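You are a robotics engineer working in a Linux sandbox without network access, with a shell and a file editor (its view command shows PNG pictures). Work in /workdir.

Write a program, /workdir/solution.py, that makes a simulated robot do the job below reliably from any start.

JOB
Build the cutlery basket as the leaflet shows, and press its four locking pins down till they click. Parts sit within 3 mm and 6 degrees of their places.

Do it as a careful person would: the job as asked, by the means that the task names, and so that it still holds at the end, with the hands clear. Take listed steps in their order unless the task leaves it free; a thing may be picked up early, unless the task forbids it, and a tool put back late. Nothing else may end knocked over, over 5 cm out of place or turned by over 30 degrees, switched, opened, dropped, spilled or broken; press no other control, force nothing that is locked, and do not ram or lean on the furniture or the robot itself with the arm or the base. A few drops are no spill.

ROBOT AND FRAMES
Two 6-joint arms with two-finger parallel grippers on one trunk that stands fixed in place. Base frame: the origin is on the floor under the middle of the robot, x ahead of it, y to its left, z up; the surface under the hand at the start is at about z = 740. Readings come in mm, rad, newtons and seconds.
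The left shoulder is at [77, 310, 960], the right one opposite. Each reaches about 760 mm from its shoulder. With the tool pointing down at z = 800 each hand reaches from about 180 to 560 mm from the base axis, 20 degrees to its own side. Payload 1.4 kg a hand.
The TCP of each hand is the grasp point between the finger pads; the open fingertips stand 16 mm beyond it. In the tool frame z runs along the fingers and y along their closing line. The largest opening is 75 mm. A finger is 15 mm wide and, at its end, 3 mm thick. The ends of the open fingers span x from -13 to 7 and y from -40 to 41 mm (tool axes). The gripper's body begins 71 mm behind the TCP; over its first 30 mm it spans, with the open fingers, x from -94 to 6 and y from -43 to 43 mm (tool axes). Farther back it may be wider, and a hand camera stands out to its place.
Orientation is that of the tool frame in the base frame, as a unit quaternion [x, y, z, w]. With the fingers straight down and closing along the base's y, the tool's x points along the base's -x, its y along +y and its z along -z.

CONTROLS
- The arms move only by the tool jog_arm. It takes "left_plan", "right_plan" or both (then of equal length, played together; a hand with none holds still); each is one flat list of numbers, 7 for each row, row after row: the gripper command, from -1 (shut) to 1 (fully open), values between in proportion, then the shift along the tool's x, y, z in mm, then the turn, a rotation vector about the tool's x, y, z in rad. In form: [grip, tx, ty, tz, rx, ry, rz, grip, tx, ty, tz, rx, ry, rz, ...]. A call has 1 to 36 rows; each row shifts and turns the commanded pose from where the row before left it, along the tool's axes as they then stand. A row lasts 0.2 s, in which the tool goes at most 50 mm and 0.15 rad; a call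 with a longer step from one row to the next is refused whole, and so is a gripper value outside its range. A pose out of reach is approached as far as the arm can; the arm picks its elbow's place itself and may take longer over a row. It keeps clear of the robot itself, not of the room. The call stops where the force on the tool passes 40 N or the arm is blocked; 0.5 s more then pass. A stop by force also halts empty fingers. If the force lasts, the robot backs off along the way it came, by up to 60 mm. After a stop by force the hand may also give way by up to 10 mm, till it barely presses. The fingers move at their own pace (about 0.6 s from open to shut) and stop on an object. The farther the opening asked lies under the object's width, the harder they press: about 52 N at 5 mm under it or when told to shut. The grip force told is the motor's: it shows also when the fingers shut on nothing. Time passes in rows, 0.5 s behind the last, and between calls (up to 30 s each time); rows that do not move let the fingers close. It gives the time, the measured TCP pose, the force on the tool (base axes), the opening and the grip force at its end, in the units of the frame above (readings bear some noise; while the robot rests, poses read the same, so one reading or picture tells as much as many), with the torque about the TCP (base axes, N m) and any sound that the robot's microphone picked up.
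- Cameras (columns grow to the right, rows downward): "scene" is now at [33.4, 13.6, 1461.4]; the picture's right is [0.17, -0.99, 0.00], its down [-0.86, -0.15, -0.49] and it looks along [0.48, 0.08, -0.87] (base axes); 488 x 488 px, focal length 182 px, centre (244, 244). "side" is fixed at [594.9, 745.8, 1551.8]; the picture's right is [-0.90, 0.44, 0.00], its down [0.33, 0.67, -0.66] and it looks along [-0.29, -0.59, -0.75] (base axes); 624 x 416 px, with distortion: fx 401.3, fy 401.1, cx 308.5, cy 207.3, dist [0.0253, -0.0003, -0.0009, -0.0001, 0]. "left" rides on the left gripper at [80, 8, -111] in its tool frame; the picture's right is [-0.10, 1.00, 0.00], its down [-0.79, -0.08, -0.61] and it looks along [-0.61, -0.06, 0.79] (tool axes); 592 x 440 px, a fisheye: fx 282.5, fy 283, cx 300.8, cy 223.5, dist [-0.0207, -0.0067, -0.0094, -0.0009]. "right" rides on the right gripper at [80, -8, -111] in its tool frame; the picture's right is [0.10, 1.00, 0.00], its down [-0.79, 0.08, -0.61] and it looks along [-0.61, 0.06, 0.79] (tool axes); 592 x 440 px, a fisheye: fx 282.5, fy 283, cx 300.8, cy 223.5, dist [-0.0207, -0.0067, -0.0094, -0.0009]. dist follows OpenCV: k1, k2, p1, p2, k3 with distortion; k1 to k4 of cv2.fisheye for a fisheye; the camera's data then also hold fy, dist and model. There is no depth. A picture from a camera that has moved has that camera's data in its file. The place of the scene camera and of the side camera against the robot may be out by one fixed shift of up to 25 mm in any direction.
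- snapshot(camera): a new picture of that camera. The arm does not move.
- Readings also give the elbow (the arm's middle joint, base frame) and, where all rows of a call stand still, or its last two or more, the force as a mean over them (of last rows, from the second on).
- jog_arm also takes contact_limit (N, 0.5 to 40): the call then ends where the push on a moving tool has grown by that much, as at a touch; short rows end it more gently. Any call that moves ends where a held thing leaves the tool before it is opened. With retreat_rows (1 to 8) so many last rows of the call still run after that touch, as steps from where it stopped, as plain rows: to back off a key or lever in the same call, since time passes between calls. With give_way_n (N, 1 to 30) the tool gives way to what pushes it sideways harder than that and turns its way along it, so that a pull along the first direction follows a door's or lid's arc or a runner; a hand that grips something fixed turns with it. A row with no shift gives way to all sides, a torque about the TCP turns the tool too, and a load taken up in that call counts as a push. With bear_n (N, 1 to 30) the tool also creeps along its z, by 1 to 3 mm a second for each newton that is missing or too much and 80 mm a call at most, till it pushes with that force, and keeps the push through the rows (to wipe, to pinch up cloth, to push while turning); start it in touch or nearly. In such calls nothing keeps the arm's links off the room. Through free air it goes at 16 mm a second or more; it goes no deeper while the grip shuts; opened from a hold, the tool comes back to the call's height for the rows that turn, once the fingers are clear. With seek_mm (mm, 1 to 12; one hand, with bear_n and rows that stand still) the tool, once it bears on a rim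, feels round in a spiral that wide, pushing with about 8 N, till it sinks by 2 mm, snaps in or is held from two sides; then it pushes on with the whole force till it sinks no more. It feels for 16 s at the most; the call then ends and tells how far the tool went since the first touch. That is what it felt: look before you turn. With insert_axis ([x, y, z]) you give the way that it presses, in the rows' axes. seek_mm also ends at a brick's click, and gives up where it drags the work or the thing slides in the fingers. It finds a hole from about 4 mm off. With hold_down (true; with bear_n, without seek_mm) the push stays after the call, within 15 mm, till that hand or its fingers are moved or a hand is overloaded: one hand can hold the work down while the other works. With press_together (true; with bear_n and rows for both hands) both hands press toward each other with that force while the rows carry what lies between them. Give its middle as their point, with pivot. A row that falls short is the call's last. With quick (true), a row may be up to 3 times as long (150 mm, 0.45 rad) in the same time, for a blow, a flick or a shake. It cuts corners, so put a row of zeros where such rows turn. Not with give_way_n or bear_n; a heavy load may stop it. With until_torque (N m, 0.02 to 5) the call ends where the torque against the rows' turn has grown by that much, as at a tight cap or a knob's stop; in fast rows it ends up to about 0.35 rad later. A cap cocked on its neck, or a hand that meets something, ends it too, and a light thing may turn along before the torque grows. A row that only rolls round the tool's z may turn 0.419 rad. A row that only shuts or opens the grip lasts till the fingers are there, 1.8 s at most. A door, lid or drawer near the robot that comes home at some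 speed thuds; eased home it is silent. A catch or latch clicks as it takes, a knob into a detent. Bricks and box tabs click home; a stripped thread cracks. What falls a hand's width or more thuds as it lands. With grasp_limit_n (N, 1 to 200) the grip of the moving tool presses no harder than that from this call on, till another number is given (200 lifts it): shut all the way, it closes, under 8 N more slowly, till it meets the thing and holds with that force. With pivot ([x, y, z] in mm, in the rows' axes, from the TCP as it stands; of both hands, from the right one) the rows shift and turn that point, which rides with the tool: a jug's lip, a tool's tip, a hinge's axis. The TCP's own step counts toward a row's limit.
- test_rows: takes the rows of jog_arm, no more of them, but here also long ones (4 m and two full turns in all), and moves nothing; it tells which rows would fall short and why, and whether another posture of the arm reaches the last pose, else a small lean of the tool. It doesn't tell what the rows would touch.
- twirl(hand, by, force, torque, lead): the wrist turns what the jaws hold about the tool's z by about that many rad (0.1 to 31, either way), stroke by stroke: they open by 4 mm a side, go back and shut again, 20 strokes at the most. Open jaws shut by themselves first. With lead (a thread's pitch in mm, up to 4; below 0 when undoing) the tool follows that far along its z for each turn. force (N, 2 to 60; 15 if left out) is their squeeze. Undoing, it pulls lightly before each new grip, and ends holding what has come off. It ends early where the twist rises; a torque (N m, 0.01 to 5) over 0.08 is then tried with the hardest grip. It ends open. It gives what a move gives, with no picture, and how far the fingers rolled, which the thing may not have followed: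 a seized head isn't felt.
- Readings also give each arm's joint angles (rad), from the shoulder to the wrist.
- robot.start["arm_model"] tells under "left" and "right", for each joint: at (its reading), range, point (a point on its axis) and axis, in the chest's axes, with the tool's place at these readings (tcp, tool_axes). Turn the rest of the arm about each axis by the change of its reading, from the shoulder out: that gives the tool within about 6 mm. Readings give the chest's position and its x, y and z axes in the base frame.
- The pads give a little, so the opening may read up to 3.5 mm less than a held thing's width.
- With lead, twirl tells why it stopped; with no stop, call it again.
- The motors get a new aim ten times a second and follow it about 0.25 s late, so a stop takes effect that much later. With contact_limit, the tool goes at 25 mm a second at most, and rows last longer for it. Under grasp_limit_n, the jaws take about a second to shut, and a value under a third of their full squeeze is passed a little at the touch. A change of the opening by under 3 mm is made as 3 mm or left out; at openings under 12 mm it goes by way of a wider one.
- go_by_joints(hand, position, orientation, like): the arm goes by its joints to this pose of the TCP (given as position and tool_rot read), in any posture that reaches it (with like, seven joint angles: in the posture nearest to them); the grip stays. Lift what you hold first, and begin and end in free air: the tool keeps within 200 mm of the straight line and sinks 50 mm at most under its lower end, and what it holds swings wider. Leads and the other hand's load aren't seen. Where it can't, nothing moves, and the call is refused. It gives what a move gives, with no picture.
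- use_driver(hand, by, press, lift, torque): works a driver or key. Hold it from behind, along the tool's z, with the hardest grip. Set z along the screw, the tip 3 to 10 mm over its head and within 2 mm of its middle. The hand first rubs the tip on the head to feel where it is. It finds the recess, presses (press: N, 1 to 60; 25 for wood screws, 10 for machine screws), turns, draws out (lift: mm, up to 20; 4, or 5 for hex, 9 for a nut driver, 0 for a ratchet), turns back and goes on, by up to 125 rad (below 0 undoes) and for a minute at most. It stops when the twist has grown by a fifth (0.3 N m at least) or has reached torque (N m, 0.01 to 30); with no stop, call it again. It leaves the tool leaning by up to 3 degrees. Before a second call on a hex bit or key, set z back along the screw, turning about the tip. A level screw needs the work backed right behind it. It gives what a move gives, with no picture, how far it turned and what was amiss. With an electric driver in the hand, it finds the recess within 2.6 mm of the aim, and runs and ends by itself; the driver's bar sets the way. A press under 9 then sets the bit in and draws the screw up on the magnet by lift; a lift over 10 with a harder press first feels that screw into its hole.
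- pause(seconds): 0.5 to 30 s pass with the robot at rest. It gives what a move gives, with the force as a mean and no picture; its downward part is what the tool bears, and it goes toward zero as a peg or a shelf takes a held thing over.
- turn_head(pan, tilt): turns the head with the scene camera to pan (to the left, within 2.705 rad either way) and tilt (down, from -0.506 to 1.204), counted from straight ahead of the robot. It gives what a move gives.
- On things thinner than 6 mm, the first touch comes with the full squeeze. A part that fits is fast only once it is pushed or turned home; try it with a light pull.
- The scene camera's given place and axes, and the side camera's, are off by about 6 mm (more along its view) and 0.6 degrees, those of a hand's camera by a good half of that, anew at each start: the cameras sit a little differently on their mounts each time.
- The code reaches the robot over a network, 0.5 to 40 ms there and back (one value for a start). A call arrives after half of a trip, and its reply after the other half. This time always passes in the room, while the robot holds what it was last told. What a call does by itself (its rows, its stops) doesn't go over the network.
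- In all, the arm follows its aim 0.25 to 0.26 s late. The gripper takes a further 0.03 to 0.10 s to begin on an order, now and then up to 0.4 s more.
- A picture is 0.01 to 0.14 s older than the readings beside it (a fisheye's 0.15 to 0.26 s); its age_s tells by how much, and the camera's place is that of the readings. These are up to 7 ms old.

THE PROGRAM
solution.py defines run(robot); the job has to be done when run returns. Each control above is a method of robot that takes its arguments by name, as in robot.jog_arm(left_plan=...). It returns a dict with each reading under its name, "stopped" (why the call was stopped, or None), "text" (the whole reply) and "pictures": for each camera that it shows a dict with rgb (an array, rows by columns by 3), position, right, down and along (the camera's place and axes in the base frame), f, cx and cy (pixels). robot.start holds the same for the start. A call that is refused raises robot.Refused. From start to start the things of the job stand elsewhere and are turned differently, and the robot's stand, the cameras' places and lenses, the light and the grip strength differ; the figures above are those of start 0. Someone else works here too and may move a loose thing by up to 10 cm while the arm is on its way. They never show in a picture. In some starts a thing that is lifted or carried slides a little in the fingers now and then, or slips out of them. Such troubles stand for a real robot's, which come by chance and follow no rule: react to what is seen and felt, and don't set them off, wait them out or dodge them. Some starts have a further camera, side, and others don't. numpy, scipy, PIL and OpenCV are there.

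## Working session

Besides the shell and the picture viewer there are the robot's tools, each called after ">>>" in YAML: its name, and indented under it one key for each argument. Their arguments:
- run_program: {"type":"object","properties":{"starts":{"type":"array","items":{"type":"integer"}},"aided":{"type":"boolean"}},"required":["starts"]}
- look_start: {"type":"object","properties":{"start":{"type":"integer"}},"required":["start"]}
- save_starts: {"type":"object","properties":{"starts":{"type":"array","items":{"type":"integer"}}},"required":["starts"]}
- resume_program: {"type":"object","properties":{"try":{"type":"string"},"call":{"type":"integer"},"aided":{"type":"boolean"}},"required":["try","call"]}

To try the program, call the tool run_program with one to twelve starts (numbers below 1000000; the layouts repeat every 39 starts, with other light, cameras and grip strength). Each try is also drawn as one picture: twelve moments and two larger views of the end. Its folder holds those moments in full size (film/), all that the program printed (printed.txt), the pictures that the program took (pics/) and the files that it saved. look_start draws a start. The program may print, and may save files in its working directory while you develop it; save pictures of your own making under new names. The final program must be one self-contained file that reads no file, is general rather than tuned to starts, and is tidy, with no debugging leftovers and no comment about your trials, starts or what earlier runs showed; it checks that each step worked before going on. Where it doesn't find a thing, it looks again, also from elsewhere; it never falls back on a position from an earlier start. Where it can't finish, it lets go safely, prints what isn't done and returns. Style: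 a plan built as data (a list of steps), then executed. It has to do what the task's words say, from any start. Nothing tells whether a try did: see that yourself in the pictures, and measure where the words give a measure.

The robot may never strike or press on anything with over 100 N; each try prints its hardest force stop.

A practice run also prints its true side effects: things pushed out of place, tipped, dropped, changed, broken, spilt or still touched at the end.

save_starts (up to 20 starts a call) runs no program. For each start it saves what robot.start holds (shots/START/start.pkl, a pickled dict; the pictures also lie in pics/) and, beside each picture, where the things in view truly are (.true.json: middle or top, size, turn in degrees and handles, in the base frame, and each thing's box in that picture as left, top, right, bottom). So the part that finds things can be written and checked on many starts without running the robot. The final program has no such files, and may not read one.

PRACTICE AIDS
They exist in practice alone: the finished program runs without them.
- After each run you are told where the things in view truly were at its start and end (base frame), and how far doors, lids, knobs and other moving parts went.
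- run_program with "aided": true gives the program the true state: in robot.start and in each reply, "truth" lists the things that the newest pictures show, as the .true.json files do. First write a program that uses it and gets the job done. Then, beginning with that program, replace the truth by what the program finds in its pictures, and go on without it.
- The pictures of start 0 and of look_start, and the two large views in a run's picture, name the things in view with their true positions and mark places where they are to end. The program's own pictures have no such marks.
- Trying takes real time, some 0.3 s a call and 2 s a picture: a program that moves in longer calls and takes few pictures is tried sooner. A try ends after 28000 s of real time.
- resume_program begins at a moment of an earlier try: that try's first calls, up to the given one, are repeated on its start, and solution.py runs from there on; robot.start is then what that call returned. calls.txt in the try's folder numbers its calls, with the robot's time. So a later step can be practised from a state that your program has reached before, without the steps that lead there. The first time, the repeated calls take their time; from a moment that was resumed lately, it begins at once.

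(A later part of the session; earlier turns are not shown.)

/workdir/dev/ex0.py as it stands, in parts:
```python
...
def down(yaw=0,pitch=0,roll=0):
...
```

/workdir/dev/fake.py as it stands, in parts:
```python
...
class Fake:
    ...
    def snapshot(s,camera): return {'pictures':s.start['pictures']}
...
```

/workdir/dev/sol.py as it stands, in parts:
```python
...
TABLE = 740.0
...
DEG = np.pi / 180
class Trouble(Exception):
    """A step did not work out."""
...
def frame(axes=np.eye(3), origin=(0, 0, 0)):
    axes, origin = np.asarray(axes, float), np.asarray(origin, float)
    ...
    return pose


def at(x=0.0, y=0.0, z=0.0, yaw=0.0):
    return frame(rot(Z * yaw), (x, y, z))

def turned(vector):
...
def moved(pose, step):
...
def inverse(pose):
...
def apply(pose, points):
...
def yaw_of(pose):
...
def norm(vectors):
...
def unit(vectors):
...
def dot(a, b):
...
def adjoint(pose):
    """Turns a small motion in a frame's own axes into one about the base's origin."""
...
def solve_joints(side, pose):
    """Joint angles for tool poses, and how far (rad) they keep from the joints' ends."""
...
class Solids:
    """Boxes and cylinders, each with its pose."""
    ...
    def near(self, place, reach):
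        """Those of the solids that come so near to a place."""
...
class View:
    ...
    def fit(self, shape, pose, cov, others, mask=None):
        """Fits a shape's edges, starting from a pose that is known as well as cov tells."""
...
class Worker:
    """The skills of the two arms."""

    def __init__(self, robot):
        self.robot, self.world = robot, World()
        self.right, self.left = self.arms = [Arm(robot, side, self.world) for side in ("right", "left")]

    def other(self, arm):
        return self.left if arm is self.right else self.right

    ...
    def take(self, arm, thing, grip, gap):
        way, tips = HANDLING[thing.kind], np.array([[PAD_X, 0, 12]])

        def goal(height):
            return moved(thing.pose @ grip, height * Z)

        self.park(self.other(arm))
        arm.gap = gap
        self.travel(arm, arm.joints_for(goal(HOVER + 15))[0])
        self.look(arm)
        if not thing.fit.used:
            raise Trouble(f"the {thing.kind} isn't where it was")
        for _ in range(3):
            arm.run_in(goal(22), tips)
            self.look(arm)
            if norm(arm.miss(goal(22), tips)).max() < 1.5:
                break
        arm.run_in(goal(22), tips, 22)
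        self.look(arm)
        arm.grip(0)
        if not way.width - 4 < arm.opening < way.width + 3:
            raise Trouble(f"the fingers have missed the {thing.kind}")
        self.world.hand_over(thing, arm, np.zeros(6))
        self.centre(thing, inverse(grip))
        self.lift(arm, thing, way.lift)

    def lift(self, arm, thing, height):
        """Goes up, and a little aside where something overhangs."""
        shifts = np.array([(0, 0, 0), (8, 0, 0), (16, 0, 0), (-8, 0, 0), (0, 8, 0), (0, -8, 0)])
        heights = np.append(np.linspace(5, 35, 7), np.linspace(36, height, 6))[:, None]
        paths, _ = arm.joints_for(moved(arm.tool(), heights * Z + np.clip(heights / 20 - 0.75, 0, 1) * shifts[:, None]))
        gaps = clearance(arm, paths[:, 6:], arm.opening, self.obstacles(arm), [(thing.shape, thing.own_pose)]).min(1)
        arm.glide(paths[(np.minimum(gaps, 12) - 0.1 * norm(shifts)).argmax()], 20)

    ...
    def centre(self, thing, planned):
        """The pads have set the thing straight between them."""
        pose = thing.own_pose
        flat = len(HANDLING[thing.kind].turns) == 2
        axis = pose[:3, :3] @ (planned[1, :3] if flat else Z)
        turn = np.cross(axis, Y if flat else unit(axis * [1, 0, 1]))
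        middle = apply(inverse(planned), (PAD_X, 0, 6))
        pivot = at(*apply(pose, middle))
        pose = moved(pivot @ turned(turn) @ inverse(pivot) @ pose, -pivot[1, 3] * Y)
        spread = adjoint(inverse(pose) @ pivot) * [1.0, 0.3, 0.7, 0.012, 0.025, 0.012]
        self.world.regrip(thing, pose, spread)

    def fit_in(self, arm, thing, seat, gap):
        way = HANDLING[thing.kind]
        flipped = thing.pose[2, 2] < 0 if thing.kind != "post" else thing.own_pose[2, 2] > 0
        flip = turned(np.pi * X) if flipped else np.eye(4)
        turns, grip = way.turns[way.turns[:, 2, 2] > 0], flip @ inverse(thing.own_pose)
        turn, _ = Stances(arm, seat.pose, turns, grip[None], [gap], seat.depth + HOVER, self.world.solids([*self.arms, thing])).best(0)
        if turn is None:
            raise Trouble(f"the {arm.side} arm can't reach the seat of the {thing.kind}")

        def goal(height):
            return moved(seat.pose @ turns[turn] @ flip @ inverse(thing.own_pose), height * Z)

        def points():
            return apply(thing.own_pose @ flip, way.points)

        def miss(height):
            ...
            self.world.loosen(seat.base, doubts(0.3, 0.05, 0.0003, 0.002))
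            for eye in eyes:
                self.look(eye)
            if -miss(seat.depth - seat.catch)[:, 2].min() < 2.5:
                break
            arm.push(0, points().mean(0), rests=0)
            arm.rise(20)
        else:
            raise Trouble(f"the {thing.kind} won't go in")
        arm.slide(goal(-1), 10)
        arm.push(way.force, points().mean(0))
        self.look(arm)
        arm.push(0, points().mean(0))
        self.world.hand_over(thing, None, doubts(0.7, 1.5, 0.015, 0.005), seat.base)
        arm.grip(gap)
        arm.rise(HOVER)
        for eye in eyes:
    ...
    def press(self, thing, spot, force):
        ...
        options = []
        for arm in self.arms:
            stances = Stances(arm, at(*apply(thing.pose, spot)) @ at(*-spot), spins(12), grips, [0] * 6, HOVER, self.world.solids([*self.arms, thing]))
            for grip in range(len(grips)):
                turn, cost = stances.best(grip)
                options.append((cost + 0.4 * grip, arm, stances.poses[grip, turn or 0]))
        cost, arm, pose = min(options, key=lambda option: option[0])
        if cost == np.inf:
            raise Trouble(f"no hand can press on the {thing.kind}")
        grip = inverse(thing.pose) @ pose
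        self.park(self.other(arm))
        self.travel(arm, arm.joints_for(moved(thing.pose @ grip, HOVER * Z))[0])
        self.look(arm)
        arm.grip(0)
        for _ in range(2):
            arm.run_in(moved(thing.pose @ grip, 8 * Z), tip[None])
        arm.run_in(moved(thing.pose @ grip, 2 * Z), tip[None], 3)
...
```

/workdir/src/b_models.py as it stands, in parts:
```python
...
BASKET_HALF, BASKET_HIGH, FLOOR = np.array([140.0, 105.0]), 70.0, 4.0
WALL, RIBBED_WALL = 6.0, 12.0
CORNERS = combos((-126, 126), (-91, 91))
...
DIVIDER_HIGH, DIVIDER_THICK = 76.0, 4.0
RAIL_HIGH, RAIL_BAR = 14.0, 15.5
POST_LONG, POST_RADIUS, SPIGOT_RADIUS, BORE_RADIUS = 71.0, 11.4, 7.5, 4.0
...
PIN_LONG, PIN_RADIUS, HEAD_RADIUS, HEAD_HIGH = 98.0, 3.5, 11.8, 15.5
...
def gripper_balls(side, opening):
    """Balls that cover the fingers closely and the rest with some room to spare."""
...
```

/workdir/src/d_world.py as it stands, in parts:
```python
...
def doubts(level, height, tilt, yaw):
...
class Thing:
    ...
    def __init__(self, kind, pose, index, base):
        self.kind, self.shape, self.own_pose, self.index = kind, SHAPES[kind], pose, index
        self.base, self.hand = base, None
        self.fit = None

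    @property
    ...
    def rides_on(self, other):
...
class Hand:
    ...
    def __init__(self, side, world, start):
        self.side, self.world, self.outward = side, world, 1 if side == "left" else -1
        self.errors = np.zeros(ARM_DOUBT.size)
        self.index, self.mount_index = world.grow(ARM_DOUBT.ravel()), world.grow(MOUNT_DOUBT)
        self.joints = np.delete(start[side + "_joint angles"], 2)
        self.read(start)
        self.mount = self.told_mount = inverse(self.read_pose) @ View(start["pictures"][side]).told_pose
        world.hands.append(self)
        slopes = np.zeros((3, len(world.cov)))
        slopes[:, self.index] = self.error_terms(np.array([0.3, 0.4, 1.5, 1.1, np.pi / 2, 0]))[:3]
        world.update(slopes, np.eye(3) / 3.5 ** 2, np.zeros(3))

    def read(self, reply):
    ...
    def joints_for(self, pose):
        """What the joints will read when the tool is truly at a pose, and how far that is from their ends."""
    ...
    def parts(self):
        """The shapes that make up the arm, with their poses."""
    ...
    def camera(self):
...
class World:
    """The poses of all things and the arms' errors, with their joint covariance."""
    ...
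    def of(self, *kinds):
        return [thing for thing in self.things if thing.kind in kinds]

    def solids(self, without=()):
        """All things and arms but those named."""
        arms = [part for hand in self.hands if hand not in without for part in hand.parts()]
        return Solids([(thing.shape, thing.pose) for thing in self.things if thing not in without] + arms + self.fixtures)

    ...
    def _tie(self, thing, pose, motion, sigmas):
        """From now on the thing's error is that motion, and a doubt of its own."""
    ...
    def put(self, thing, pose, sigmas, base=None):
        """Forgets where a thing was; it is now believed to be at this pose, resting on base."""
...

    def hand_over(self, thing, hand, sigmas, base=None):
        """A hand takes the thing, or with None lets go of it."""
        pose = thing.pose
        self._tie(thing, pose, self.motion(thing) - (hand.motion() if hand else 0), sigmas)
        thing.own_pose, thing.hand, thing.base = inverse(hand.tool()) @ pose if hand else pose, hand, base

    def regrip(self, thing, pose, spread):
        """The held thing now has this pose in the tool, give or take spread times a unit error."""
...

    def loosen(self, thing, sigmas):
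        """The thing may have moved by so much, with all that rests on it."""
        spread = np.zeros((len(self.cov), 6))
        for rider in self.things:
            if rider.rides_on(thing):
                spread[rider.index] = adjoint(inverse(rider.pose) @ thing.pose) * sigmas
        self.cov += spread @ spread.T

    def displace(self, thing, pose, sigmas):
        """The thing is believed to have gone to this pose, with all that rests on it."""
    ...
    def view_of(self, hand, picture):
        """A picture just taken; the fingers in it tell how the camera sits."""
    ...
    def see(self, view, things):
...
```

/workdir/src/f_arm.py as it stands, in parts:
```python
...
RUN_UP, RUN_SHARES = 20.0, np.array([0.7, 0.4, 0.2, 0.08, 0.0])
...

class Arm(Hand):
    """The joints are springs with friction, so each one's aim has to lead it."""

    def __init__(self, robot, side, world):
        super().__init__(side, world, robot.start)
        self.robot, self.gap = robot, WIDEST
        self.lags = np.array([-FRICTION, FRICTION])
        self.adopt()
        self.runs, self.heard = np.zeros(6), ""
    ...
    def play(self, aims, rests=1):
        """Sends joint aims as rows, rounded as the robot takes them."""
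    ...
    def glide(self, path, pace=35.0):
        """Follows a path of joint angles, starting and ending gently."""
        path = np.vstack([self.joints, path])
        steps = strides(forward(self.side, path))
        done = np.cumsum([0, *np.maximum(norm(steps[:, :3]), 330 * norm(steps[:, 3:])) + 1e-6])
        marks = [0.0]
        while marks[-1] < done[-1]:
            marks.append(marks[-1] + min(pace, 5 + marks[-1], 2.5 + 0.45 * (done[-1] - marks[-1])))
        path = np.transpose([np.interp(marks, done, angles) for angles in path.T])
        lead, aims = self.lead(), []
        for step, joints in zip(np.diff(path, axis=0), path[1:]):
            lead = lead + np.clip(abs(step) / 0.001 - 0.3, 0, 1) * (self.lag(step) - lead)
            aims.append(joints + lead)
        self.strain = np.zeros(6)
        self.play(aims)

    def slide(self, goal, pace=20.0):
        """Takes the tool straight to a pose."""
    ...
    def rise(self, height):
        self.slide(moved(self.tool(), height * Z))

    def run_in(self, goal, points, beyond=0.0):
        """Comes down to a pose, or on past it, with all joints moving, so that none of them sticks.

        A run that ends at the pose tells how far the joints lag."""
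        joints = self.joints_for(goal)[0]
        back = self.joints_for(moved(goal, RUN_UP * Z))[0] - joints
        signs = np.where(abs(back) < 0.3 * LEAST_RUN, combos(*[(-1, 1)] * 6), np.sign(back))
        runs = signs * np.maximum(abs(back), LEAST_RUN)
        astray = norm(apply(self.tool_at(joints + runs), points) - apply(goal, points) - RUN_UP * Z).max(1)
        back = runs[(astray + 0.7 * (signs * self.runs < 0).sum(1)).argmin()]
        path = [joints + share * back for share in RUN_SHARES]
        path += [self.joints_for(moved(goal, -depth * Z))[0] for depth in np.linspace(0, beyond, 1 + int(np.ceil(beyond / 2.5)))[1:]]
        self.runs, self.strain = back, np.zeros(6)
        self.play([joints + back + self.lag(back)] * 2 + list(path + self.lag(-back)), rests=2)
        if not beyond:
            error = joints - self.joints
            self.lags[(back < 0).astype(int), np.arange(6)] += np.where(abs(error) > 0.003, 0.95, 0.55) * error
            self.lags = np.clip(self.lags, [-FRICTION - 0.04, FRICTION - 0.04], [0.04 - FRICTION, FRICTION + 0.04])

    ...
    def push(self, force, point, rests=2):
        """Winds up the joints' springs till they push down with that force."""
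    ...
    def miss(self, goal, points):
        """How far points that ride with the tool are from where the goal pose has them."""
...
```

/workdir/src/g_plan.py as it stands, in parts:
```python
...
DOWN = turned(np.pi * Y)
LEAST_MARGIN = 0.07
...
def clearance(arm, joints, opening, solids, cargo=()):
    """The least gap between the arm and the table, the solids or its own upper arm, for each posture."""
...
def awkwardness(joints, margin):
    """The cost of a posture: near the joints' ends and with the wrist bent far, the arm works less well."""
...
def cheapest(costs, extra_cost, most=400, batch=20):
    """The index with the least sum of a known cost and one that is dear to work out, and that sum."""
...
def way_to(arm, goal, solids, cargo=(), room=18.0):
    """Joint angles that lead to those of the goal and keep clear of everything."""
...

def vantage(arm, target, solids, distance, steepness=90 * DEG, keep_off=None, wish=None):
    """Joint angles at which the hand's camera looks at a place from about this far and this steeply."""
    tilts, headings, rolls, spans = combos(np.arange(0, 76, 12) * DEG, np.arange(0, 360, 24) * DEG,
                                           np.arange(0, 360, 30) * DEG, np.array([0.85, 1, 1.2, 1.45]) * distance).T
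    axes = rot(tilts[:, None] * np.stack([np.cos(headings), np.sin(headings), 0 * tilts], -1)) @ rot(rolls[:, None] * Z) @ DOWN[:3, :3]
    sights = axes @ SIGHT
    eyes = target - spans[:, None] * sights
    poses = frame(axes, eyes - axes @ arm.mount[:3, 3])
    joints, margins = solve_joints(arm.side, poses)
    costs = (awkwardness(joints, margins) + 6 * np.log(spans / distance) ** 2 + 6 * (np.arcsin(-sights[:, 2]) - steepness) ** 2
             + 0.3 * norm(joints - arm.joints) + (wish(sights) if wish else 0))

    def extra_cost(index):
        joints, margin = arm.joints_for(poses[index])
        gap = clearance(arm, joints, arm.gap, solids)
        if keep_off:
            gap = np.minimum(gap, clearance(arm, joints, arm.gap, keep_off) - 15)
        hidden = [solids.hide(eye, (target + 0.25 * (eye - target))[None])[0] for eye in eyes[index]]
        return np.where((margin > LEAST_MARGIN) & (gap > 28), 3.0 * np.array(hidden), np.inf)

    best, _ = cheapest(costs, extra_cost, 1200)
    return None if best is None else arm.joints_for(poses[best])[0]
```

```bash
cd /workdir; sed -n 1,75p runs/014_start77/log.txt | cut -c1-190; tail -45 runs/014_start77/log.txt | cut -c1-170; ls runs/014_start77 | head
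```

```text
[10|6]   v1 r 
[13|9]   v2 r 
[17|12]   v3 r 
[21|15]   v4 r 
[34|20]   v5 l 
[37|23]   v6 l 
[41|26]   v7 l 
[41|26] TAKE basket right at [384.4 -85.7 740. ] tool z [0.0, -0.0, -1.0] grip [-134.    3.   58.] 36 q [ 0.2  0.7  1.6  0.8  1.6 -0. ]
[57|30]   v8 r ba:324/0.70(2.6) le:27/0.93(2.0)
[60|31]   run 0 [-0.  -0.  -0.1]  lag [10 25  9 -7 13 -8] err [ 1  3 -4  4  3  1] run [ 12  30  34 -64  20 -20]
[61|33]   v9 r ba:219/0.67
[65|34]   run 22 [ 0.1 -0.  -0.1]  lag [10 25  9 -7 13 -8] err [-2 -4  6 -7 -2  3] run [ 12  30  34 -64  20 -20]
[66|36]   v10 r ba:181/0.58
[68|37]   grip 0 10.1 58.7
[73|41]   v11 r ba*:149/0.34! ra:216/0.91(2.3) lo:26/0.96(2.1)
[76|43]   grip 36 35.9 0.1
[79|46]   v12 r ba:278/0.69(3.9)
[79|46] TAKE long divider left at [405.9 222.6 744. ] tool z [0.26, 0.02, -0.97] grip [-4.5  0.  69. ] 24 q [0.2 0.4 2.  0.4 1.6 0.3]
[88|50]   v13 l ba:164/0.55(1.5) le:67/0.92(1.6)
[91|51]   run 0 [1.7 0.1 2.3]  lag [ -9  15  15 -14 -11   9] err [-1 -7  0 -3  1 -1] run [-12  37  39 -76 -20  20]
[92|53]   v14 l ba:155/0.56(1.8)
[94|54]   run 0 [ 0.3 -1.   0.1]  lag [ -8  16  12 -14 -11   9] err [ 3  2 -3  1  1  1] run [-12  37  39 -76 -20  20]
[95|56]   v15 l ba:151/0.57
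[100|57]   run 22 [ 0.9 -0.6 -1.2]  lag [ -8  16  12 -14 -11   9] err [ 2  5 -1 -6  1 -1] run [-12  37  39 -76 -20  20]
[100|59]   v16 l ba:142/0.53
[102|60]   grip 0 3.5 59.0
[104|61] FIT long divider seat [368.9 -38.3 744.2]
[110|64]   v17 l ba:281/0.65(4.0) lo*:26/0.83 le:86/0.80(2.5)
[110|64]      rel [  4.8   1.2 101.6] [ 4.9 -0.4 98.9] inhand [13.4 -0.1 69.1] true-est [ 0.1 -0.4  0.7] tilt 1
[117|67]   v18 r ba:132/0.61 lo*:99/0.84 sh:42/0.28! sh:41/0.20!
[117|67]      rel [  3.2   1.6 101.9] [ 3.3  0.3 99.1] inhand [13.2 -0.  69.1] true-est [0.8 0.2 0.5] tilt 0
[119|68]   run 0 [ 0.8 -0.7 -0.4] [ 0.3 -0.7 -0.3] lag [ -9  23   3  -9 -12 -10] err [-1  6 -9  5 -2 -2] run [-12  20  65 -74 -20 -20]
[120|70]   v19 l ba:261/0.71(2.0) lo*:27/0.84 le:77/0.82(1.6)
[120|70]      rel [ 0.7  1.3 72.1] [ 0.7  2.9 72.5] inhand [13.5 -0.  69. ] true-est [-0.  -1.7  0.7] tilt 0
[121|72]   v20 r ba:63/0.66 lo*:101/0.82(1.1) sh:42/0.26! sh:41/0.20!
[121|72]      rel [-0.8  2.1 72.1] [-0.8  3.5 72.5] inhand [13. -0. 69.] true-est [ 0.7 -0.2 -0.3] tilt 0
[124|73]   run 0 [-0.8 -0.  -0.1] [-0.4 -0.   0.1] lag [ -9  22   6 -10 -13  -9] err [ 1 -2  4 -2  0  2] run [-12  20  65 -74 -20 -20]
[125|75]   v21 l ba:261/0.70 lo*:27/0.92
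[125|75]      rel [ 1.  -1.5 71.8] [ 1.  -0.8 72.1] inhand [12.9 -0.1 69. ] true-est [-0.4 -0.9  0. ] tilt 0
[126|77]   v22 r ba:65/0.64 lo*:101/0.81 sh:42/0.26! sh:41/0.17!
[126|77]      rel [-0.2 -0.8 71.8] [-0.2 -0.3 71.7] inhand [12.7 -0.1 69. ] true-est [0.3 0.3 0.2] tilt 0
[130|78]   run 10 [ 0.7 -0.4 -0.7] [ 0.1 -0.4 -0.1] lag [ -9  22   6 -10 -13  -9] err [-1  2 -1 -1 -3 -3] run [-12  20  63 -73 -20 -20]
[131|79]   push 3 [367.1 -37.1 793.8] F [ 0.3 -0.8  0.2]
[132|81]   v23 l ba:247/0.71 lo*:26/0.72
[132|81]      rel [ 2.2  0.6 50.5] [ 2.2  1.  49.4] inhand [12.6 -0.1 69. ] true-est [ 0.3 -0.9  0. ] tilt 0
[133|83]   v24 r ba:58/0.73 lo*:98/0.73 sh:42/0.25! sh:41/0.19!
[133|83]      rel [ 1.3  1.2 50.5] [ 1.3  1.6 48.8] inhand [12.5 -0.1 69. ] true-est [0.9 0.  0.3] tilt 0
[137|85]   push 6 [367.5 -37.8 743.5] F [-0.5 -0.5 10.5]
[138|87]   v25 l ba:188/0.70(1.1) lo*:28/0.58 le:55/0.94(1.5)
[138|87]      rel [0.9 0.3 0.9] [0.9 0.5 0.8] inhand [12.4 -0.1 69.1] true-est [-0.1 -0.7  0.1] tilt 0
[139|88]   push 0 [368.3 -39.  745.7] F [-0.5  0.1  5.5]
[141|89]   grip 24 24.4 0.1
[144|92]   v26 l ba:212/0.71(2.6)
[144|92]      rel [-0.3  0.1  1.3] [-0.3  0.6  2.1] inhand  true-est [ 0.2  0.3 -0.7] tilt 0
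[145|94]   v27 r ba:204/0.66 sh:41/0.25! sh:41/0.15!
[145|94]      rel [-0.1 -0.1  0.9] [-0.1  0.6  1.9] inhand  true-est [ 0.1  0.1 -0.4] tilt 0
[145|94] TAKE long divider left at [409.7 177.7 744.3] tool z [0.26, 0.02, -0.97] grip [-4.5  0.  69. ] 24 q [0.3 0.5 1.9 0.5 1.7 0.4]
[156|98]   v28 l ba:185/0.61(2.1)
[159|99]   run 0 [-1.1 -0.2 -0.4]  lag [ -8  20  13 -14 -11  13] err [ 2 -3  7 -4  2  4] run [-12  35  39 -73 -20  20]
[160|101]   v29 l ba:175/0.60
[164|102]   run 22 [0.7 0.  0.6]  lag [ -8  20  13 -14 -11  13] err [ 1  1 -4  3  2 -5] run [-12  35  38 -73 -20  20]
[165|104]   v30 l ba:165/0.62 sh:30/0.31!
[166|105]   grip 0 3.5 58.6
[168|106] FIT long divider seat [302.5 -38.7 744. ]
[175|109]   v31 l ba:272/0.74(2.4) lo*:26/0.85
[175|109]      rel [ 1.6  1.6 99. ] [ 1.6  0.5 97.6] inhand [12.6  0.1 67.4] true-est [ 0.4  0.5 -0.3] tilt 1
[181|112]   v32 r ba:375/0.66 lo*:64/0.83(2.1)
[181|112]      rel [ 0.4  1.3 99.5] [ 0.4  0.3 98.7] inhand [12.4  0.2 66.8] true-est [ 0.1  0.5 -1.1] tilt 1
[183|113]   run 0 [ 1.6 -1.4 -0.5] [ 1.7 -1.4  1.3] lag [-11  20  11 -17 -15 -10] err [-3  1 -3 -4 -4 -2] run [-12  20  56 -72 -20 -20]
[184|115]   v33 l ba:245/0.75(2.3) lo*:27/0.81
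[184|115]      rel [ 0.9  2.  72.4] [ 0.9  3.4 71.3] inhand [12.5  0.2 66.5] true-est [ 0.  -0.9 -0.8] tilt 1
[185|117]   v34 r ba:353/0.66 lo*:54/0.75
[185|117]      rel [ 0.1  2.7 73.1] [ 0.1  3.8 71. ] inhand [12.3  0.2 66.5] true-est [ 0.5  0.1 -1. ] tilt 1
[188|118]   run 0 [ 0.2 -0.   0.6] [-0.5 -0.  -0.3] lag [-10  22   8 -13 -14 -11] err [ 2  2 -4  4  3 -1] run [-12  20  56 -72 -20 -20]
[189|120]   v35 l ba:250/0.75 lo*:27/0.86
[1081|742]   push 7.5 [ 432.6 -168.7  927.5] F [ 0.  -0.1  8.5]
[1083|743]   push 15.0 [ 426.  -171.8  919.8] F [ 0.7 -0.6 10.4]
[1084|744]   push 22.5 [ 426.8 -171.3  907.2] F [ 2.1 -0.2 11.2]
[1086|745]   TEXT heard: snap
[1086|745]   push 30 [ 428.3 -170.5  886.9] F [ 2.3  0.8 11.7]
[1088|746]   push 0 [ 429.7 -169.9  915.5] F [ 0.3  0.1 -1. ]
[1091|748]   grip 40 40.0 0.0
[1092|750]   v223 r ba:264/0.67 pi:49/0.00! po:33/0.30!
[1092|750]      rel [-0.3 -0.3  6.9] [-0.2  0.4] inhand  true-est [1. 0. 0.] tilt 1
[1092|750] PRESS pin [245.9  84.2 906.9] 30
[1097|752]   TEXT left hand out of reach, approached as far as the arm can: row 1 (row 1: joint 4 at its end (1 is at the shoulder); short by 20.0 mm and 0.087 rad)
[1098|754]   v224 l raT:36/0.79(2.7) pi:56/0.10! le:178/0.74(1.7)
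[1098|754]      rel [-0.3 -0.3  6.9] [-0.2  0.4] inhand  true-est [1.  0.1 0. ] tilt 1
[1100|755]   grip 0 0.0 45.0
[1100|756]   TEXT left hand out of reach, approached as far as the arm can: row 1 (row 1: joint 4 at its end (1 is at the shoulder); short by 9.0 mm and 0.035 rad)
[1100|756]   run 0 [-172.5 -233.6 -233.9]  lag [ 31 -17  55 -53  28  31] err [1347  -39  763 -401  936  271] run [-12  20  66 -78 -20 -20]
[1101|757]   TEXT left hand out of reach, approached as far as the arm can: row 1 (row 1: joint 4 at its end (1 is at the shoulder); short by 28.0 mm and 0.07 rad)
[1101|757]   run 0 [-168.9 -231.9 -233.5]  lag [ 31 -19  55 -53  28  31] err [1347  -24  744 -401  936  274] run [-12  20  66 -78 -20 -20]
[1102|758]   TEXT left hand out of reach, approached as far as the arm can: row 1 (row 1: joint 4 at its end (1 is at the shoulder); short by 24.0 mm and 0.035 rad)
[1102|758]   run 3 [-168.8 -232.  -242.5]  lag [ 31 -19  55 -53  28  31] err [1347  -17  771 -437  936  278] run [-12  20  64 -78 -20 -20]
[1104|759]   push 7.5 [ 409.2  320.8 1126.8] F [0.6 1.4 2.2]
[1106|760]   push 15.0 [ 405.   323.7 1105.2] F [1.9 1.3 1.3]
[1107|761]   push 22.5 [ 400.8  325.1 1088.4] F [1.3 1.1 1.4]
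[1109|762]   push 30 [ 396.   324.2 1075.1] F [1.5 0.7 1.3]
[1112|763]   push 0 [ 410.3  316.6 1145.4] F [-1.  -1.1 -1.7]
[1113|764]   TEXT left hand out of reach, approached as far as the arm can: row 1 (row 1: joint 4 at its end (1 is at the shoulder); short by 37.0 mm and 0.052 rad)
[1115|765]   grip 40 40.0 0.0
[1116|767]   v225 l ra:52/0.66(1.8) pi:62/0.20! le:178/0.75(1.8)
[1116|767]      rel [-0.3 -0.3  6.9] [-0.2  0.4] inhand  true-est [0.9 0.1 0. ] tilt 1
[1116|767] PRESS pin [ 244.6 -168.2  904.5] 30
[1117|768]   TEXT left hand out of reach, approached as far as the arm can: row 2 (row 2: joint 4 at its end (1 is at the shoulder); short by 21.0 mm and 0.052 rad)
[1122|771]   v226 r ba:247/0.71
[1122|771]      rel [-0.2 -0.4  6.9] [-0.1  0.5] inhand  true-est [ 0.9 -0.1 -0. ] tilt 1
[1123|772]   grip 0 0.0 45.2
[1126|773]   run 0 [ 0.8 -0.1 -1. ]  lag [ 12  19  13 -13  16   9] err [ 4  4  0 -3  7 -1] run [ 12  20  66 -80  20  20]
[1128|774]   run 0 [0.8 0.3 0.1]  lag [  7  15  16 -19  11   9] err [-5 -5  3 -7 -6 -1] run [ 12  20  66 -80  20  20]
[1131|775]   run 3 [-0.1  0.4 -2.6]  lag [  7  15  16 -19  11   9] err [ 5  6  5 -8  5  3] run [ 12  20  64 -81  20  20]
[1132|776]   push 7.5 [ 244.9 -168.4  902.9] F [ 0.  -0.3  8.5]
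[1134|777]   push 15.0 [ 244.8 -168.2  893.7] F [ 1.1 -0.2  8.5]
[1135|778]   push 22.5 [ 245.2 -167.9  885.9] F [ 0.8  0.6 12.4]
[1137|779]   push 30 [ 245.3 -167.7  885.5] F [ 1.3 -0.5 17.6]
[1139|780]   push 0 [ 238.9 -171.8  891.3] F [ 0.  -0.9 -0.6]
[1142|782]   grip 40 40.0 0.1
[1143|784]   v227 r ba:196/0.76
[1143|784]      rel [-0.1 -0.2 -0.1] [-0.1  0.4] inhand  true-est [  1.   -0.3 -13. ] tilt 0
calls.txt
film
film.png
log.txt
pics
printed.txt
solution.py
v001.jpg
v002.jpg
v003.jpg
```

```bash
cd /workdir; python3 - <<'E'
import re
s=open('src/f_arm.py').read()
s=s.replace('''        """Follows a path of joint angles, starting and ending gently."""''','''        """Follows a path of joint angles, starting and ending gently; a push is kept up on the way."""''')
s=s.replace('''            aims.append(joints + lead)
        self.strain = np.zeros(6)
        self.play(aims)
''','''            aims.append(joints + lead + self.strain)
        self.play(aims, rests=2)
''')
s=s.replace('''        self.slide(moved(self.tool(), height * Z))

    def run_in(self, goal, points, beyond=0.0):''','''        self.strain = np.zeros(6)
        self.slide(raised(self.tool(), height))

    def run_in(self, goal, points, beyond=0.0):''')
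s=s.replace('''        back = self.joints_for(moved(goal, RUN_UP * Z))[0] - joints
''','''        start = raised(goal, RUN_UP)
        back = self.joints_for(start)[0] - joints
''')
s=s.replace("- apply(goal, points) - RUN_UP * Z).max(1)","- apply(start, points)).max(1)")
s=s.replace("self.joints_for(moved(goal, -depth * Z))[0] for depth","self.joints_for(raised(goal, -depth))[0] for depth")
s=s.replace("0.95, 0.55) * error","0.8, 0.45) * error")
s=s.replace('''class Arm(Hand):''','''def raised(tool, height):
    """The tool's pose moved as nearly upward as the plane between its fingers allows."""
    return moved(tool, np.asarray(height)[..., None] * unit(Z - tool[..., 2:3, 1] * tool[..., :3, 1]))


class Arm(Hand):''')
s=s.rstrip('\n')+'\n\n\n'
open('src/f_arm.py','w').write(s)

s=open('src/g_plan.py').read()
s=s.replace("def vantage(arm, target, solids, distance,","def vantage(arm, target, solids, cargo, distance,")
s=s.replace("gap = clearance(arm, joints, arm.gap, solids)\n        if keep_off","gap = clearance(arm, joints, arm.gap, solids, cargo)\n        if keep_off")
s=s.rstrip('\n')+'\n\n\n'
open('src/g_plan.py','w').write(s)

s=open('src/d_world.py').read()
s=s.replace('''        self.base, self.hand = base, None
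        self.fit = None
''','''        self.base, self.hand, self.fit = base, None, None
        self.lost, self.locked, self.haunts, self.misses = False, False, [], []
''')
s=s.replace('''    def hand_over(self''','''    def turn_over(self, thing, turn):
        """Gives a thing another of the frames in which it looks the same."""
        self._tie(thing, thing.pose @ turn, self.motion(thing), np.zeros(6))
        thing.own_pose = thing.own_pose @ turn

    def hand_over(self''')
s=s.replace('''    def loosen(self, thing, sigmas):
        """The thing may have moved by so much, with all that rests on it."""
        spread = np.zeros((len(self.cov), 6))
        for rider in self.things:
            if rider.rides_on(thing):
                spread[rider.index] = adjoint(inverse(rider.pose) @ thing.pose) * sigmas
        self.cov += spread @ spread.T
''','''    def loosen(self, thing, sigmas, pivot=None):
        """The thing may have moved by so much in its own or a pivot's frame, with all that rests on it."""
        spread = np.zeros((len(self.cov), 6))
        for rider in self.things:
            if rider.rides_on(thing):
                spread[rider.index] = adjoint(inverse(rider.pose) @ (thing.pose if pivot is None else pivot)) * sigmas
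        self.cov += spread @ spread.T

    def doubt(self, thing, base, points):
        """The largest standard error in where points of a thing are against another, along x, y and z."""
        motion = self.motion(thing) - (self.motion(base) if base else 0)
        slopes = adjoint(frame(origin=-apply(thing.pose, points)))[:, :3] @ motion
        return np.sqrt(dot(slopes @ self.cov, slopes)).max(0)
''')
s=s.replace("for thing in self.things if thing not in without] + arms","for thing in self.things\n                       if thing not in without and not thing.lost] + arms")
s=s.rstrip('\n')+'\n\n\n'
open('src/d_world.py','w').write(s)
E
cat > src/h_grips.py <<'E'
# ---------------------------------------------------------------- grips and seats

PAD_X, HOVER = -3.0, 35.0


def pinch(point, tilt, reach, yaw=0.0):
    """The tool's pose with the pads round a point, which lies so far beyond the TCP."""
    return at(*point, yaw) @ turned(tilt * Y) @ DOWN @ at(-PAD_X, 0, -reach)


def spins(count):
    return np.array([at(yaw=yaw) for yaw in np.arange(count) * 2 * np.pi / count])


class Handling:
    """How a kind of thing is held and fitted.

    grips: tool poses in its frame, each with a cost and with the opening for coming and going.
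    turns: the turns that leave it looking the same.  width: what the pads hold.  lift: how far it
    comes straight up.  points: what has to meet its seat.  spots: where to press to bring each of
    those down.  force: the push that seats it."""

    def __init__(self, grips, turns, width, lift, points, spots, force):
        self.grips, self.costs, self.gaps = (np.array(column) for column in zip(*grips))
        self.turns, self.upright_turns = turns, turns[turns[:, 2, 2] > 0]
        self.points, self.spots = np.array(points, float), np.array(spots, float)
        self.width, self.lift, self.force = width, lift, force


def divider_handling(half):
    grips = [(pinch((x, 0, DIVIDER_HIGH - 12), tilt * DEG, 6), (x / 60) ** 2 + (tilt / 28) ** 2, 24)
             for x in np.arange(-96, 97, 12) if abs(x) < half - 28 for tilt in range(-45, 46, 15)]
    return Handling(grips, spins(2), DIVIDER_THICK, 45, [(-half, 0, 0), (half, 0, 0)],
                    [(30 - half, 0, DIVIDER_HIGH), (half - 30, 0, DIVIDER_HIGH)], 6)


def frame_handling(wall, height, reach, longs, shorts, gap, lift):
    """Basket and rail are held by a long or a short wall, as near to its middle as can be."""
    x, y = BASKET_HALF - wall / 2
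    places = [((u, sign * y, height), 0, u) for u in longs for sign in (-1, 1)]
    places += [((sign * x, u, height), np.pi / 2, np.hypot(u, 45)) for u in shorts for sign in (-1, 1)]
    grips = [(pinch(place, tilt * DEG, reach, yaw) @ at(z=-abs(tilt) / 9), (off / 50) ** 2 + (tilt / 28) ** 2, gap)
             for place, yaw, off in places for tilt in range(-45, 46, 15)]
    return Handling(grips, spins(2), wall, lift, np.insert(CORNERS, 2, 0, axis=1),
                    np.insert(np.sign(CORNERS) * (100, y), 2, RAIL_HIGH, axis=1), 6)


def post_handling():
    grips = [(pinch((0, 0, z), tilt * DEG, reach), (tilt / 35) ** 2 + (reach / 9) ** 2 + abs(z - 10) / 20 + 12 / (gap - 24), gap)
             for tilt in (0, -15, 15, -30, 30, -40, 40, -50, 50, -60, 60, -70, 70, -80, 80, -90, 90)
             for z in (0, 10, 16) for reach in (2, 8, 12) for gap in (28, 32, 42)]
    return Handling(grips, np.vstack([spins(24), spins(24) @ turned(np.pi * X)]), 2 * POST_RADIUS, 40,
                    [-POST_LONG / 2 * Z], [POST_LONG / 2 * Z], 8)


def pin_handling():
    grips = [(pinch((0, 0, PIN_LONG - 8), tilt * DEG, 6), (tilt / 35) ** 2, 40) for tilt in range(-70, 71, 10)]
    return Handling(grips, spins(24), 2 * HEAD_RADIUS, 55, [0 * Z], [PIN_LONG * Z], 8)


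HANDLING = {
    "long divider": divider_handling(133),
    "short divider": divider_handling(98),
    "post": post_handling(),
    "rail": frame_handling(RAIL_BAR, 7, 11, range(-80, 81, 20), range(-40, 41, 20), 32, 120),
    "pin": pin_handling(),
    "basket": frame_handling(RIBBED_WALL, BASKET_HIGH - 16, 4, (-34, 34), (0,), 36, 40),
}


@dataclass
class Seat:
    """Where a thing belongs: its pose on another thing or, with none, in the base frame.

    It slides in by depth and is caught after catch of that; the fingers leave it proud by so much."""
    base: Thing
    offset: np.ndarray
    depth: float = 0.0
    catch: float = 0.0
    proud: float = 0.0

    @property
    def pose(self):
        return self.base.pose @ self.offset if self.base else self.offset

    def misfit(self, thing):
        """How far each of a thing's points lies from its place."""
        way = HANDLING[thing.kind]
        local = inverse(self.pose) @ thing.pose
        turns = way.turns if len(way.points) > 1 else way.turns[[0, -1]]
        offsets = apply(turns @ local if len(way.points) > 1 else local @ turns, way.points) - way.points
        return offsets[norm(offsets).max(-1).argmin()]

    def holds(self, thing):
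        """Whether the thing is in the seat, if not all the way."""
        misfit = self.misfit(thing)
        return not thing.hand and norm(misfit[:, :2]).max() < 5 and -6 < misfit[:, 2].min() < max(self.depth - 4, 6)


class Stances:
    """The ways for an arm to have a thing at a pose, and to come down on it from a height.

    costs holds one value for each grip and turn."""

    def __init__(self, arm, pose, turns, grips, gaps, height, solids, shunned=()):
        self.arm, self.gaps, self.solids, self.known = arm, np.array(gaps), solids.near(pose[:3, 3], 480), {}
        self.poses = pose @ turns @ grips[:, None]
        extremes = gripper_balls(arm.side, 0)[-32:]
        hopeful = (apply(self.poses, extremes[:, :3])[..., 2] - extremes[:, 3]).min(-1) > TABLE
        hopeful[hopeful] = solve_joints(arm.side, self.poses[hopeful])[1] > -0.05
        hopeful &= abs(self.poses[..., 2, 1]) < 0.6
        self.joints, self.costs = np.zeros(hopeful.shape + (3, 6)), np.full(hopeful.shape, np.inf)
        if hopeful.any():
            joints, margins = arm.joints_for(raised(self.poses[hopeful][:, None], np.array([0, 22, height])))
            self.joints[hopeful] = joints
            self.costs[hopeful] = np.where(margins.min(-1) > LEAST_MARGIN, awkwardness(joints, margins).mean(-1), np.inf)
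        self.costs += 8 * self.poses[..., 2, 1] ** 2
        for tool in shunned:
            self.costs += 4 * np.exp(-5 * ((self.poses - tool)[..., :3, :3] ** 2).sum((-1, -2)))

    def best(self, grip):
        """The best turn for a grip, and its cost; a light brush against something is dear but allowed."""
        def tightness(index):
            gap = clearance(self.arm, self.joints[grip][index], self.gaps[grip], self.solids).min(-1)
            return np.where(gap > -3.6, 3 / np.clip(gap, 0.8, 12) + 5 * np.maximum(0.8 - gap, 0), np.inf)
        if grip not in self.known:
            index, cost = cheapest(self.costs[grip], tightness, batch=8)
            self.known[grip] = (index[0] if index else None), cost
        return self.known[grip]


@dataclass
class Errand:
    """An arm takes a thing, turned so, with a grip and an opening, to a seat."""
    cost: float
    arm: Arm
    thing: Thing
    turn: np.ndarray
    grip: np.ndarray
    gap: float
    seat: Seat


def best_errand(world, things, seats, limit=np.inf):
    """The easiest way to get one of some things of a kind to one of the seats, or None."""
    way, best = HANDLING[things[0].kind], None
    for arm, thing in itertools.product(world.hands, things):
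        picks = Stances(arm, thing.pose, way.turns, way.grips, way.gaps, max(way.lift, HOVER + 15),
                        world.solids(world.hands), thing.misses)
        for seat in seats if picks.costs.min() < limit else ():
            places = Stances(arm, seat.pose, way.upright_turns, way.grips, way.gaps, seat.depth + HOVER,
                             world.solids([*world.hands, thing]))
            bounds = way.costs + picks.costs.min(1) + places.costs.min(1)
            for grip in np.argsort(bounds):
                if bounds[grip] >= limit:
                    break
                turn, cost = picks.best(grip)
                if way.costs[grip] + cost + places.costs[grip].min() < limit:
                    cost += way.costs[grip] + places.best(grip)[1]
                    if cost < limit:
                        best, limit = Errand(cost, arm, thing, way.turns[turn], way.grips[grip], way.gaps[grip], seat), cost
    return best


def reach_costs(arm, way, poses, height):
    """For each of some poses of a thing and each grip, the cost of the easiest turn; obstacles are left out."""
    tools = poses[:, None, None] @ way.turns[::2 if len(way.turns) > 2 else 1] @ way.grips[:, None]
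    return np.max([awkwardness(*solve_joints(arm.side, moved(tools, z * Z))) for z in (0, height)], 0).min(-1)


E
cat > src/i_work.py <<'E'
# ---------------------------------------------------------------- looking, taking and fitting

PARKED = np.array([-0.75, 0, 1.55, 1.3, 1.57, 0])
DODGES = [(0, 0), (0, 0), (1.3, 0), (-0.7, 1.1), (-0.7, -1.1), (1.1, 1.9), (-2.2, 0), (1.1, -1.9)]
FINGERTIP = np.array([PAD_X, 0, 15.5])
SLIDE_DOUBT = np.array([1.0, 0.05, 1.0, 0.002, 0.018, 0.002])


class Worker:
    """The skills of the two arms."""

    def __init__(self, robot):
        self.robot, self.world = robot, World()
        self.right, self.left = self.arms = [Arm(robot, side, self.world) for side in ("right", "left")]
        self.errand = None

    def other(self, arm):
        return self.left if arm is self.right else self.right

    def held(self, arm):
        return [thing for thing in self.world.things if thing.hand is arm]

    def cargo(self, arm):
        return [(thing.shape, thing.own_pose) for thing in self.held(arm)]

    def obstacles(self, arm):
        return self.world.solids([arm, *self.held(arm)])

    def travel(self, arm, joints):
        if abs(joints - arm.joints).max() > 0.06:
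            arm.glide(way_to(arm, joints, self.obstacles(arm), self.cargo(arm)))

    def park(self, arm):
        self.travel(arm, PARKED)

    def slacken(self, thing, amount):
        """The held thing may have slid in the fingers."""
        self.world.loosen(thing, amount * SLIDE_DOUBT, thing.hand.tool() @ at(PAD_X, 0, 6))

    def look(self, arm):
        """Takes a picture and fits all that it shows, the held thing last."""
        view = self.world.view_of(arm, self.robot.snapshot(camera=arm.side)["pictures"][arm.side])
        self.world.see(view, [thing for thing in self.world.things if not thing.hand and not thing.lost])
        for thing in self.held(self.right) + self.held(self.left):
            self.world.see(view, [thing])
            if thing.fit.points > 15 and thing.fit.support < 0.5:
                self.slacken(thing, 4)
                self.world.see(view, [thing])
        return view

    def look_at(self, arm, target, distance, **wishes):
        """A picture of a place, or None if the arm can't take one."""
        joints = vantage(arm, np.array(target, float), self.obstacles(arm), self.cargo(arm), distance, **wishes)
        if joints is None:
            return None
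        self.travel(arm, joints)
        return self.look(arm)

    def watch(self, arm, target):
        """Has the other hand's camera look at the work from the side; gives that arm in a list if it can."""
        own = unit((target - arm.camera()[:3, 3]) * [1, 1, 0])
        lower = Solids([(shape, moved(pose, -drop * Z)) for shape, pose in arm.parts() for drop in (-35, 10, 60)])
        try:
            seen = self.look_at(self.other(arm), target, 230, steepness=40 * DEG, keep_off=lower,
                                wish=lambda sights: 2 * dot(sights, own) ** 2)
        except Trouble:
            seen = None
        return [self.other(arm)] if seen else []

    @staticmethod
    def expect(thing):
        """The last picture must have shown the thing."""
        if thing and not thing.fit.used:
            thing.lost, thing.haunts = True, [Seat(None, thing.pose)]
            raise Trouble(f"the {thing.kind} isn't where it was")

    @staticmethod
    def pinches(arm, thing):
        width = HANDLING[thing.kind].width
        return arm.gap == 0 and max(width - 4.5, 1.5) < arm.opening < width + 3

    def hover(self, arm, goal, points, slack):
        """Comes to rest at a pose that depends on what is seen there, till the arm gets it right."""
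        for _ in range(4):
            arm.run_in(goal(), points)
            tracked = norm(arm.miss(goal(), points) * [1, 1, 0.4]).max() < slack
            self.look(arm)
            if tracked and norm(arm.miss(goal(), points)).max() < 3 * slack:
                break

    def take(self, errand):
        arm, thing, way, tips = errand.arm, errand.thing, HANDLING[errand.thing.kind], FINGERTIP[None]

        def goal(height=22):
            return raised(thing.pose @ errand.grip, height)

        self.world.turn_over(thing, errand.turn)
        self.park(self.other(arm))
        arm.gap = errand.gap
        self.travel(arm, arm.joints_for(goal(HOVER + 15))[0])
        self.world.loosen(thing, doubts(0.3, 0.1, 0.002, 0.003) if thing.base else doubts(2, 1, 0.02 * (thing.kind == "post"), 0.01))
        self.look(arm)
        self.expect(thing)
        thing.misses.append(goal(0))
        self.hover(arm, goal, tips, np.clip((errand.gap - way.width) / 7, 0.9, 1.8))
        arm.run_in(goal(), tips, 22)
        if norm(arm.miss(goal(0), tips)).max() > 5:
            raise Trouble(f"the fingers don't get round the {thing.kind}")
        arm.grip(0)
        if not self.pinches(arm, thing):
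            raise Trouble(f"the fingers have missed the {thing.kind}")
        source = inverse(thing.base.pose) @ thing.pose if thing.base else thing.pose
        thing.haunts, self.errand = [Seat(thing.base, source, min(way.lift, 55) - 20, 7), errand.seat], errand
        thing.misses.pop()
        self.world.hand_over(thing, arm, np.zeros(6))
        self.centre(thing, errand.grip)
        self.lift(arm, thing, way.lift)

    def centre(self, thing, grip):
        """The pads have set the thing straight between them."""
        pose = thing.own_pose
        flat = len(HANDLING[thing.kind].turns) == 2
        axis = pose[:3, :3] @ (grip[:3, 1] if flat else Z)
        turn = np.cross(axis, Y if flat else unit(axis * [1, 0, 1]))
        pivot = at(*apply(pose @ grip, (PAD_X, 0, 6)))
        pose = moved(pivot @ turned(turn) @ inverse(pivot) @ pose, -pivot[1, 3] * Y)
        self.world.regrip(thing, pose, adjoint(inverse(pose) @ pivot) * [1.0, 0.3, 0.7, 0.012, 0.025, 0.012])

    def lift(self, arm, thing, height):
        """Goes up, and a little aside where something overhangs."""
        shifts = np.array([(0, 0, 0), (8, 0, 0), (16, 0, 0), (-8, 0, 0), (0, 8, 0), (0, -8, 0)])
        heights = np.append(np.linspace(5, 35, 7), np.linspace(36, height, 6))[:, None]
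        paths, _ = arm.joints_for(moved(arm.tool(), heights * Z + np.clip(heights / 20 - 0.75, 0, 1) * shifts[:, None]))
        gaps = clearance(arm, paths[:, 6:], arm.opening, self.obstacles(arm), self.cargo(arm)).min(1)
        arm.glide(paths[(np.minimum(gaps, 12) - 0.1 * norm(shifts)).argmax()], 20)

    def carry(self, arm, thing, seat, gap):
        """Brings the held thing over a seat; gives the turn in which it will sit there."""
        way = HANDLING[thing.kind]
        turn, _ = Stances(arm, seat.pose, way.upright_turns, inverse(thing.own_pose)[None], [gap], seat.depth + HOVER,
                          self.world.solids([*self.arms, thing])).best(0)
        if turn is None:
            raise Trouble(f"the {arm.side} arm can't reach the seat of the {thing.kind}")
        turn = way.upright_turns[turn]
        self.travel(arm, arm.joints_for(moved(seat.pose @ turn @ inverse(thing.own_pose), (seat.depth + HOVER) * Z))[0])
        if not self.pinches(arm, thing):
            raise Trouble(f"the {thing.kind} has slipped out")
        self.slacken(thing, 1.5)
        self.look(arm)
        self.expect(seat.base)
        return turn

    def set_down(self, arm, thing, seat, gap):
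        """Puts the held basket down on the table, without much care for its place."""
        turn = self.carry(arm, thing, Seat(None, seat.pose), gap)
        arm.slide(moved(seat.pose @ turn @ inverse(self.errand.grip) ** 1, 0 * Z), 8) if False else None
        arm.slide(moved(seat.pose @ turn @ self.errand.grip, -3 * Z), 8)
        landed = at(*thing.place[:2], TABLE, yaw_of(thing.pose))
        arm.grip(gap)
        self.world.put(thing, landed, doubts(5, 0.2, 0.0005, 0.03))
        arm.rise(HOVER + 15)
        self.look(arm)
        self.expect(thing)

    def fit_in(self, arm, thing, seat, gap):
        """Slides the held thing into a seat, trying a little to each side where it meets the rim."""
        way, turn = HANDLING[thing.kind], self.carry(arm, thing, seat, gap)

        def goal(height, dodge=(0, 0)):
            return moved(seat.pose @ turn @ inverse(thing.own_pose), (*dodge, height))

        def points():
            return apply(thing.own_pose, way.points)

        watchers = []
        for attempt, dodge in enumerate(DODGES):
            self.hover(arm, lambda: goal(seat.depth + 6, dodge), points(), 0.9)
            if seat.catch and not watchers and (attempt or self.world.doubt(thing, seat.base, way.points)[:2].max() > 0.7):
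                watchers = self.watch(arm, apply(goal(seat.depth), points()).mean(0) + 10 * Z)
            arm.run_in(goal(seat.depth + 1, dodge), points(), 1 + seat.catch)
            arm.push(3, points().mean(0))
            self.slacken(thing, 0.5)
            if seat.base:
                self.world.loosen(seat.base, doubts(0.3, 0.05, 0.0003, 0.002))
            for eye in [arm] + watchers:
                self.look(eye)
            if -arm.miss(goal(seat.depth - seat.catch), points())[:, 2].min() < 2.5 or not seat.catch:
                break
            arm.rise(20)
            self.slacken(thing, 1.5)
            for eye in watchers:
                self.look(eye)
        else:
            raise Trouble(f"the {thing.kind} won't go in")
        if seat.catch:
            arm.push(way.force if seat.proud else 3, points().mean(0), rests=0)
            arm.slide(goal(seat.proud - 1), 10)
            arm.push(way.force, points().mean(0))
        arm.push(0, points().mean(0))
        self.world.hand_over(thing, None, doubts(0.7, 1.5, 0.015, 0.005) * (1 if seat.catch else 3), seat.base)
        arm.grip(gap)
        arm.rise(HOVER)
        for eye in watchers + [arm]:
            self.look(eye)

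    def deliver(self, seat):
        errand = self.errand
        (self.set_down if errand.thing.kind == "basket" else self.fit_in)(errand.arm, errand.thing, seat, errand.gap)

    def transfer(self, things, seats):
        """Takes one of the things to one of the seats; tells whether a hand can do that."""
        errand = best_errand(self.world, things, seats) if things and seats else None
        if errand:
            self.take(errand)
            self.deliver(errand.seat)
        return bool(errand)

    def press(self, thing, spot, travel, forces):
        """Presses a thing down with the shut fingertips, harder and harder till it snaps; tells whether it did."""
        grips = np.array([pinch(0 * Z, tilt * DEG, FINGERTIP[2]) @ at(z=-abs(tilt) / 6) for tilt in (0, -12, 12, -24, 24, -36, 36)])
        options = []
        for arm in self.arms:
            stances = Stances(arm, at(*apply(thing.pose, spot)), spins(12), grips, [0] * len(grips), HOVER,
                              self.world.solids([*self.arms, thing]))
            for grip in range(len(grips)):
                turn, cost = stances.best(grip)
                options.append((cost + 0.4 * grip, arm, stances.poses[grip, turn or 0]))
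        cost, arm, pose = min(options, key=lambda option: option[0])
        if cost == np.inf:
            raise Trouble(f"no hand can press on the {thing.kind}")
        stance = moved(pose, -apply(thing.pose, spot))

        def goal(height):
            return moved(stance, apply(thing.pose, spot) + height * Z)

        self.park(self.other(arm))
        arm.gap = 40
        self.travel(arm, arm.joints_for(goal(HOVER))[0])
        self.look(arm)
        arm.grip(0)
        for _ in range(3):
            arm.run_in(goal(8), FINGERTIP[None])
            if norm(arm.miss(goal(8), FINGERTIP)) < 2:
                break
        arm.run_in(goal(2), FINGERTIP[None], 3)
        arm.heard = ""
        arm.push(forces[0], FINGERTIP, rests=0)
        arm.slide(goal(-travel), 4)
        for force in forces[1:]:
            if "snap" not in arm.heard:
                arm.push(force, FINGERTIP)
        sunk = np.clip(arm.miss(goal(0), FINGERTIP)[2], 0, travel)
        self.world.displace(thing, moved(thing.pose, -sunk * Z), doubts(0.4, 2, 0.005, 0.003))
        arm.push(0, FINGERTIP, rests=0)
        arm.rise(HOVER)
        arm.grip(40)
        self.look(arm)
        return "snap" in arm.heard


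E
sed -i '/if False else None/d' src/i_work.py
```

```text
(no output)
```

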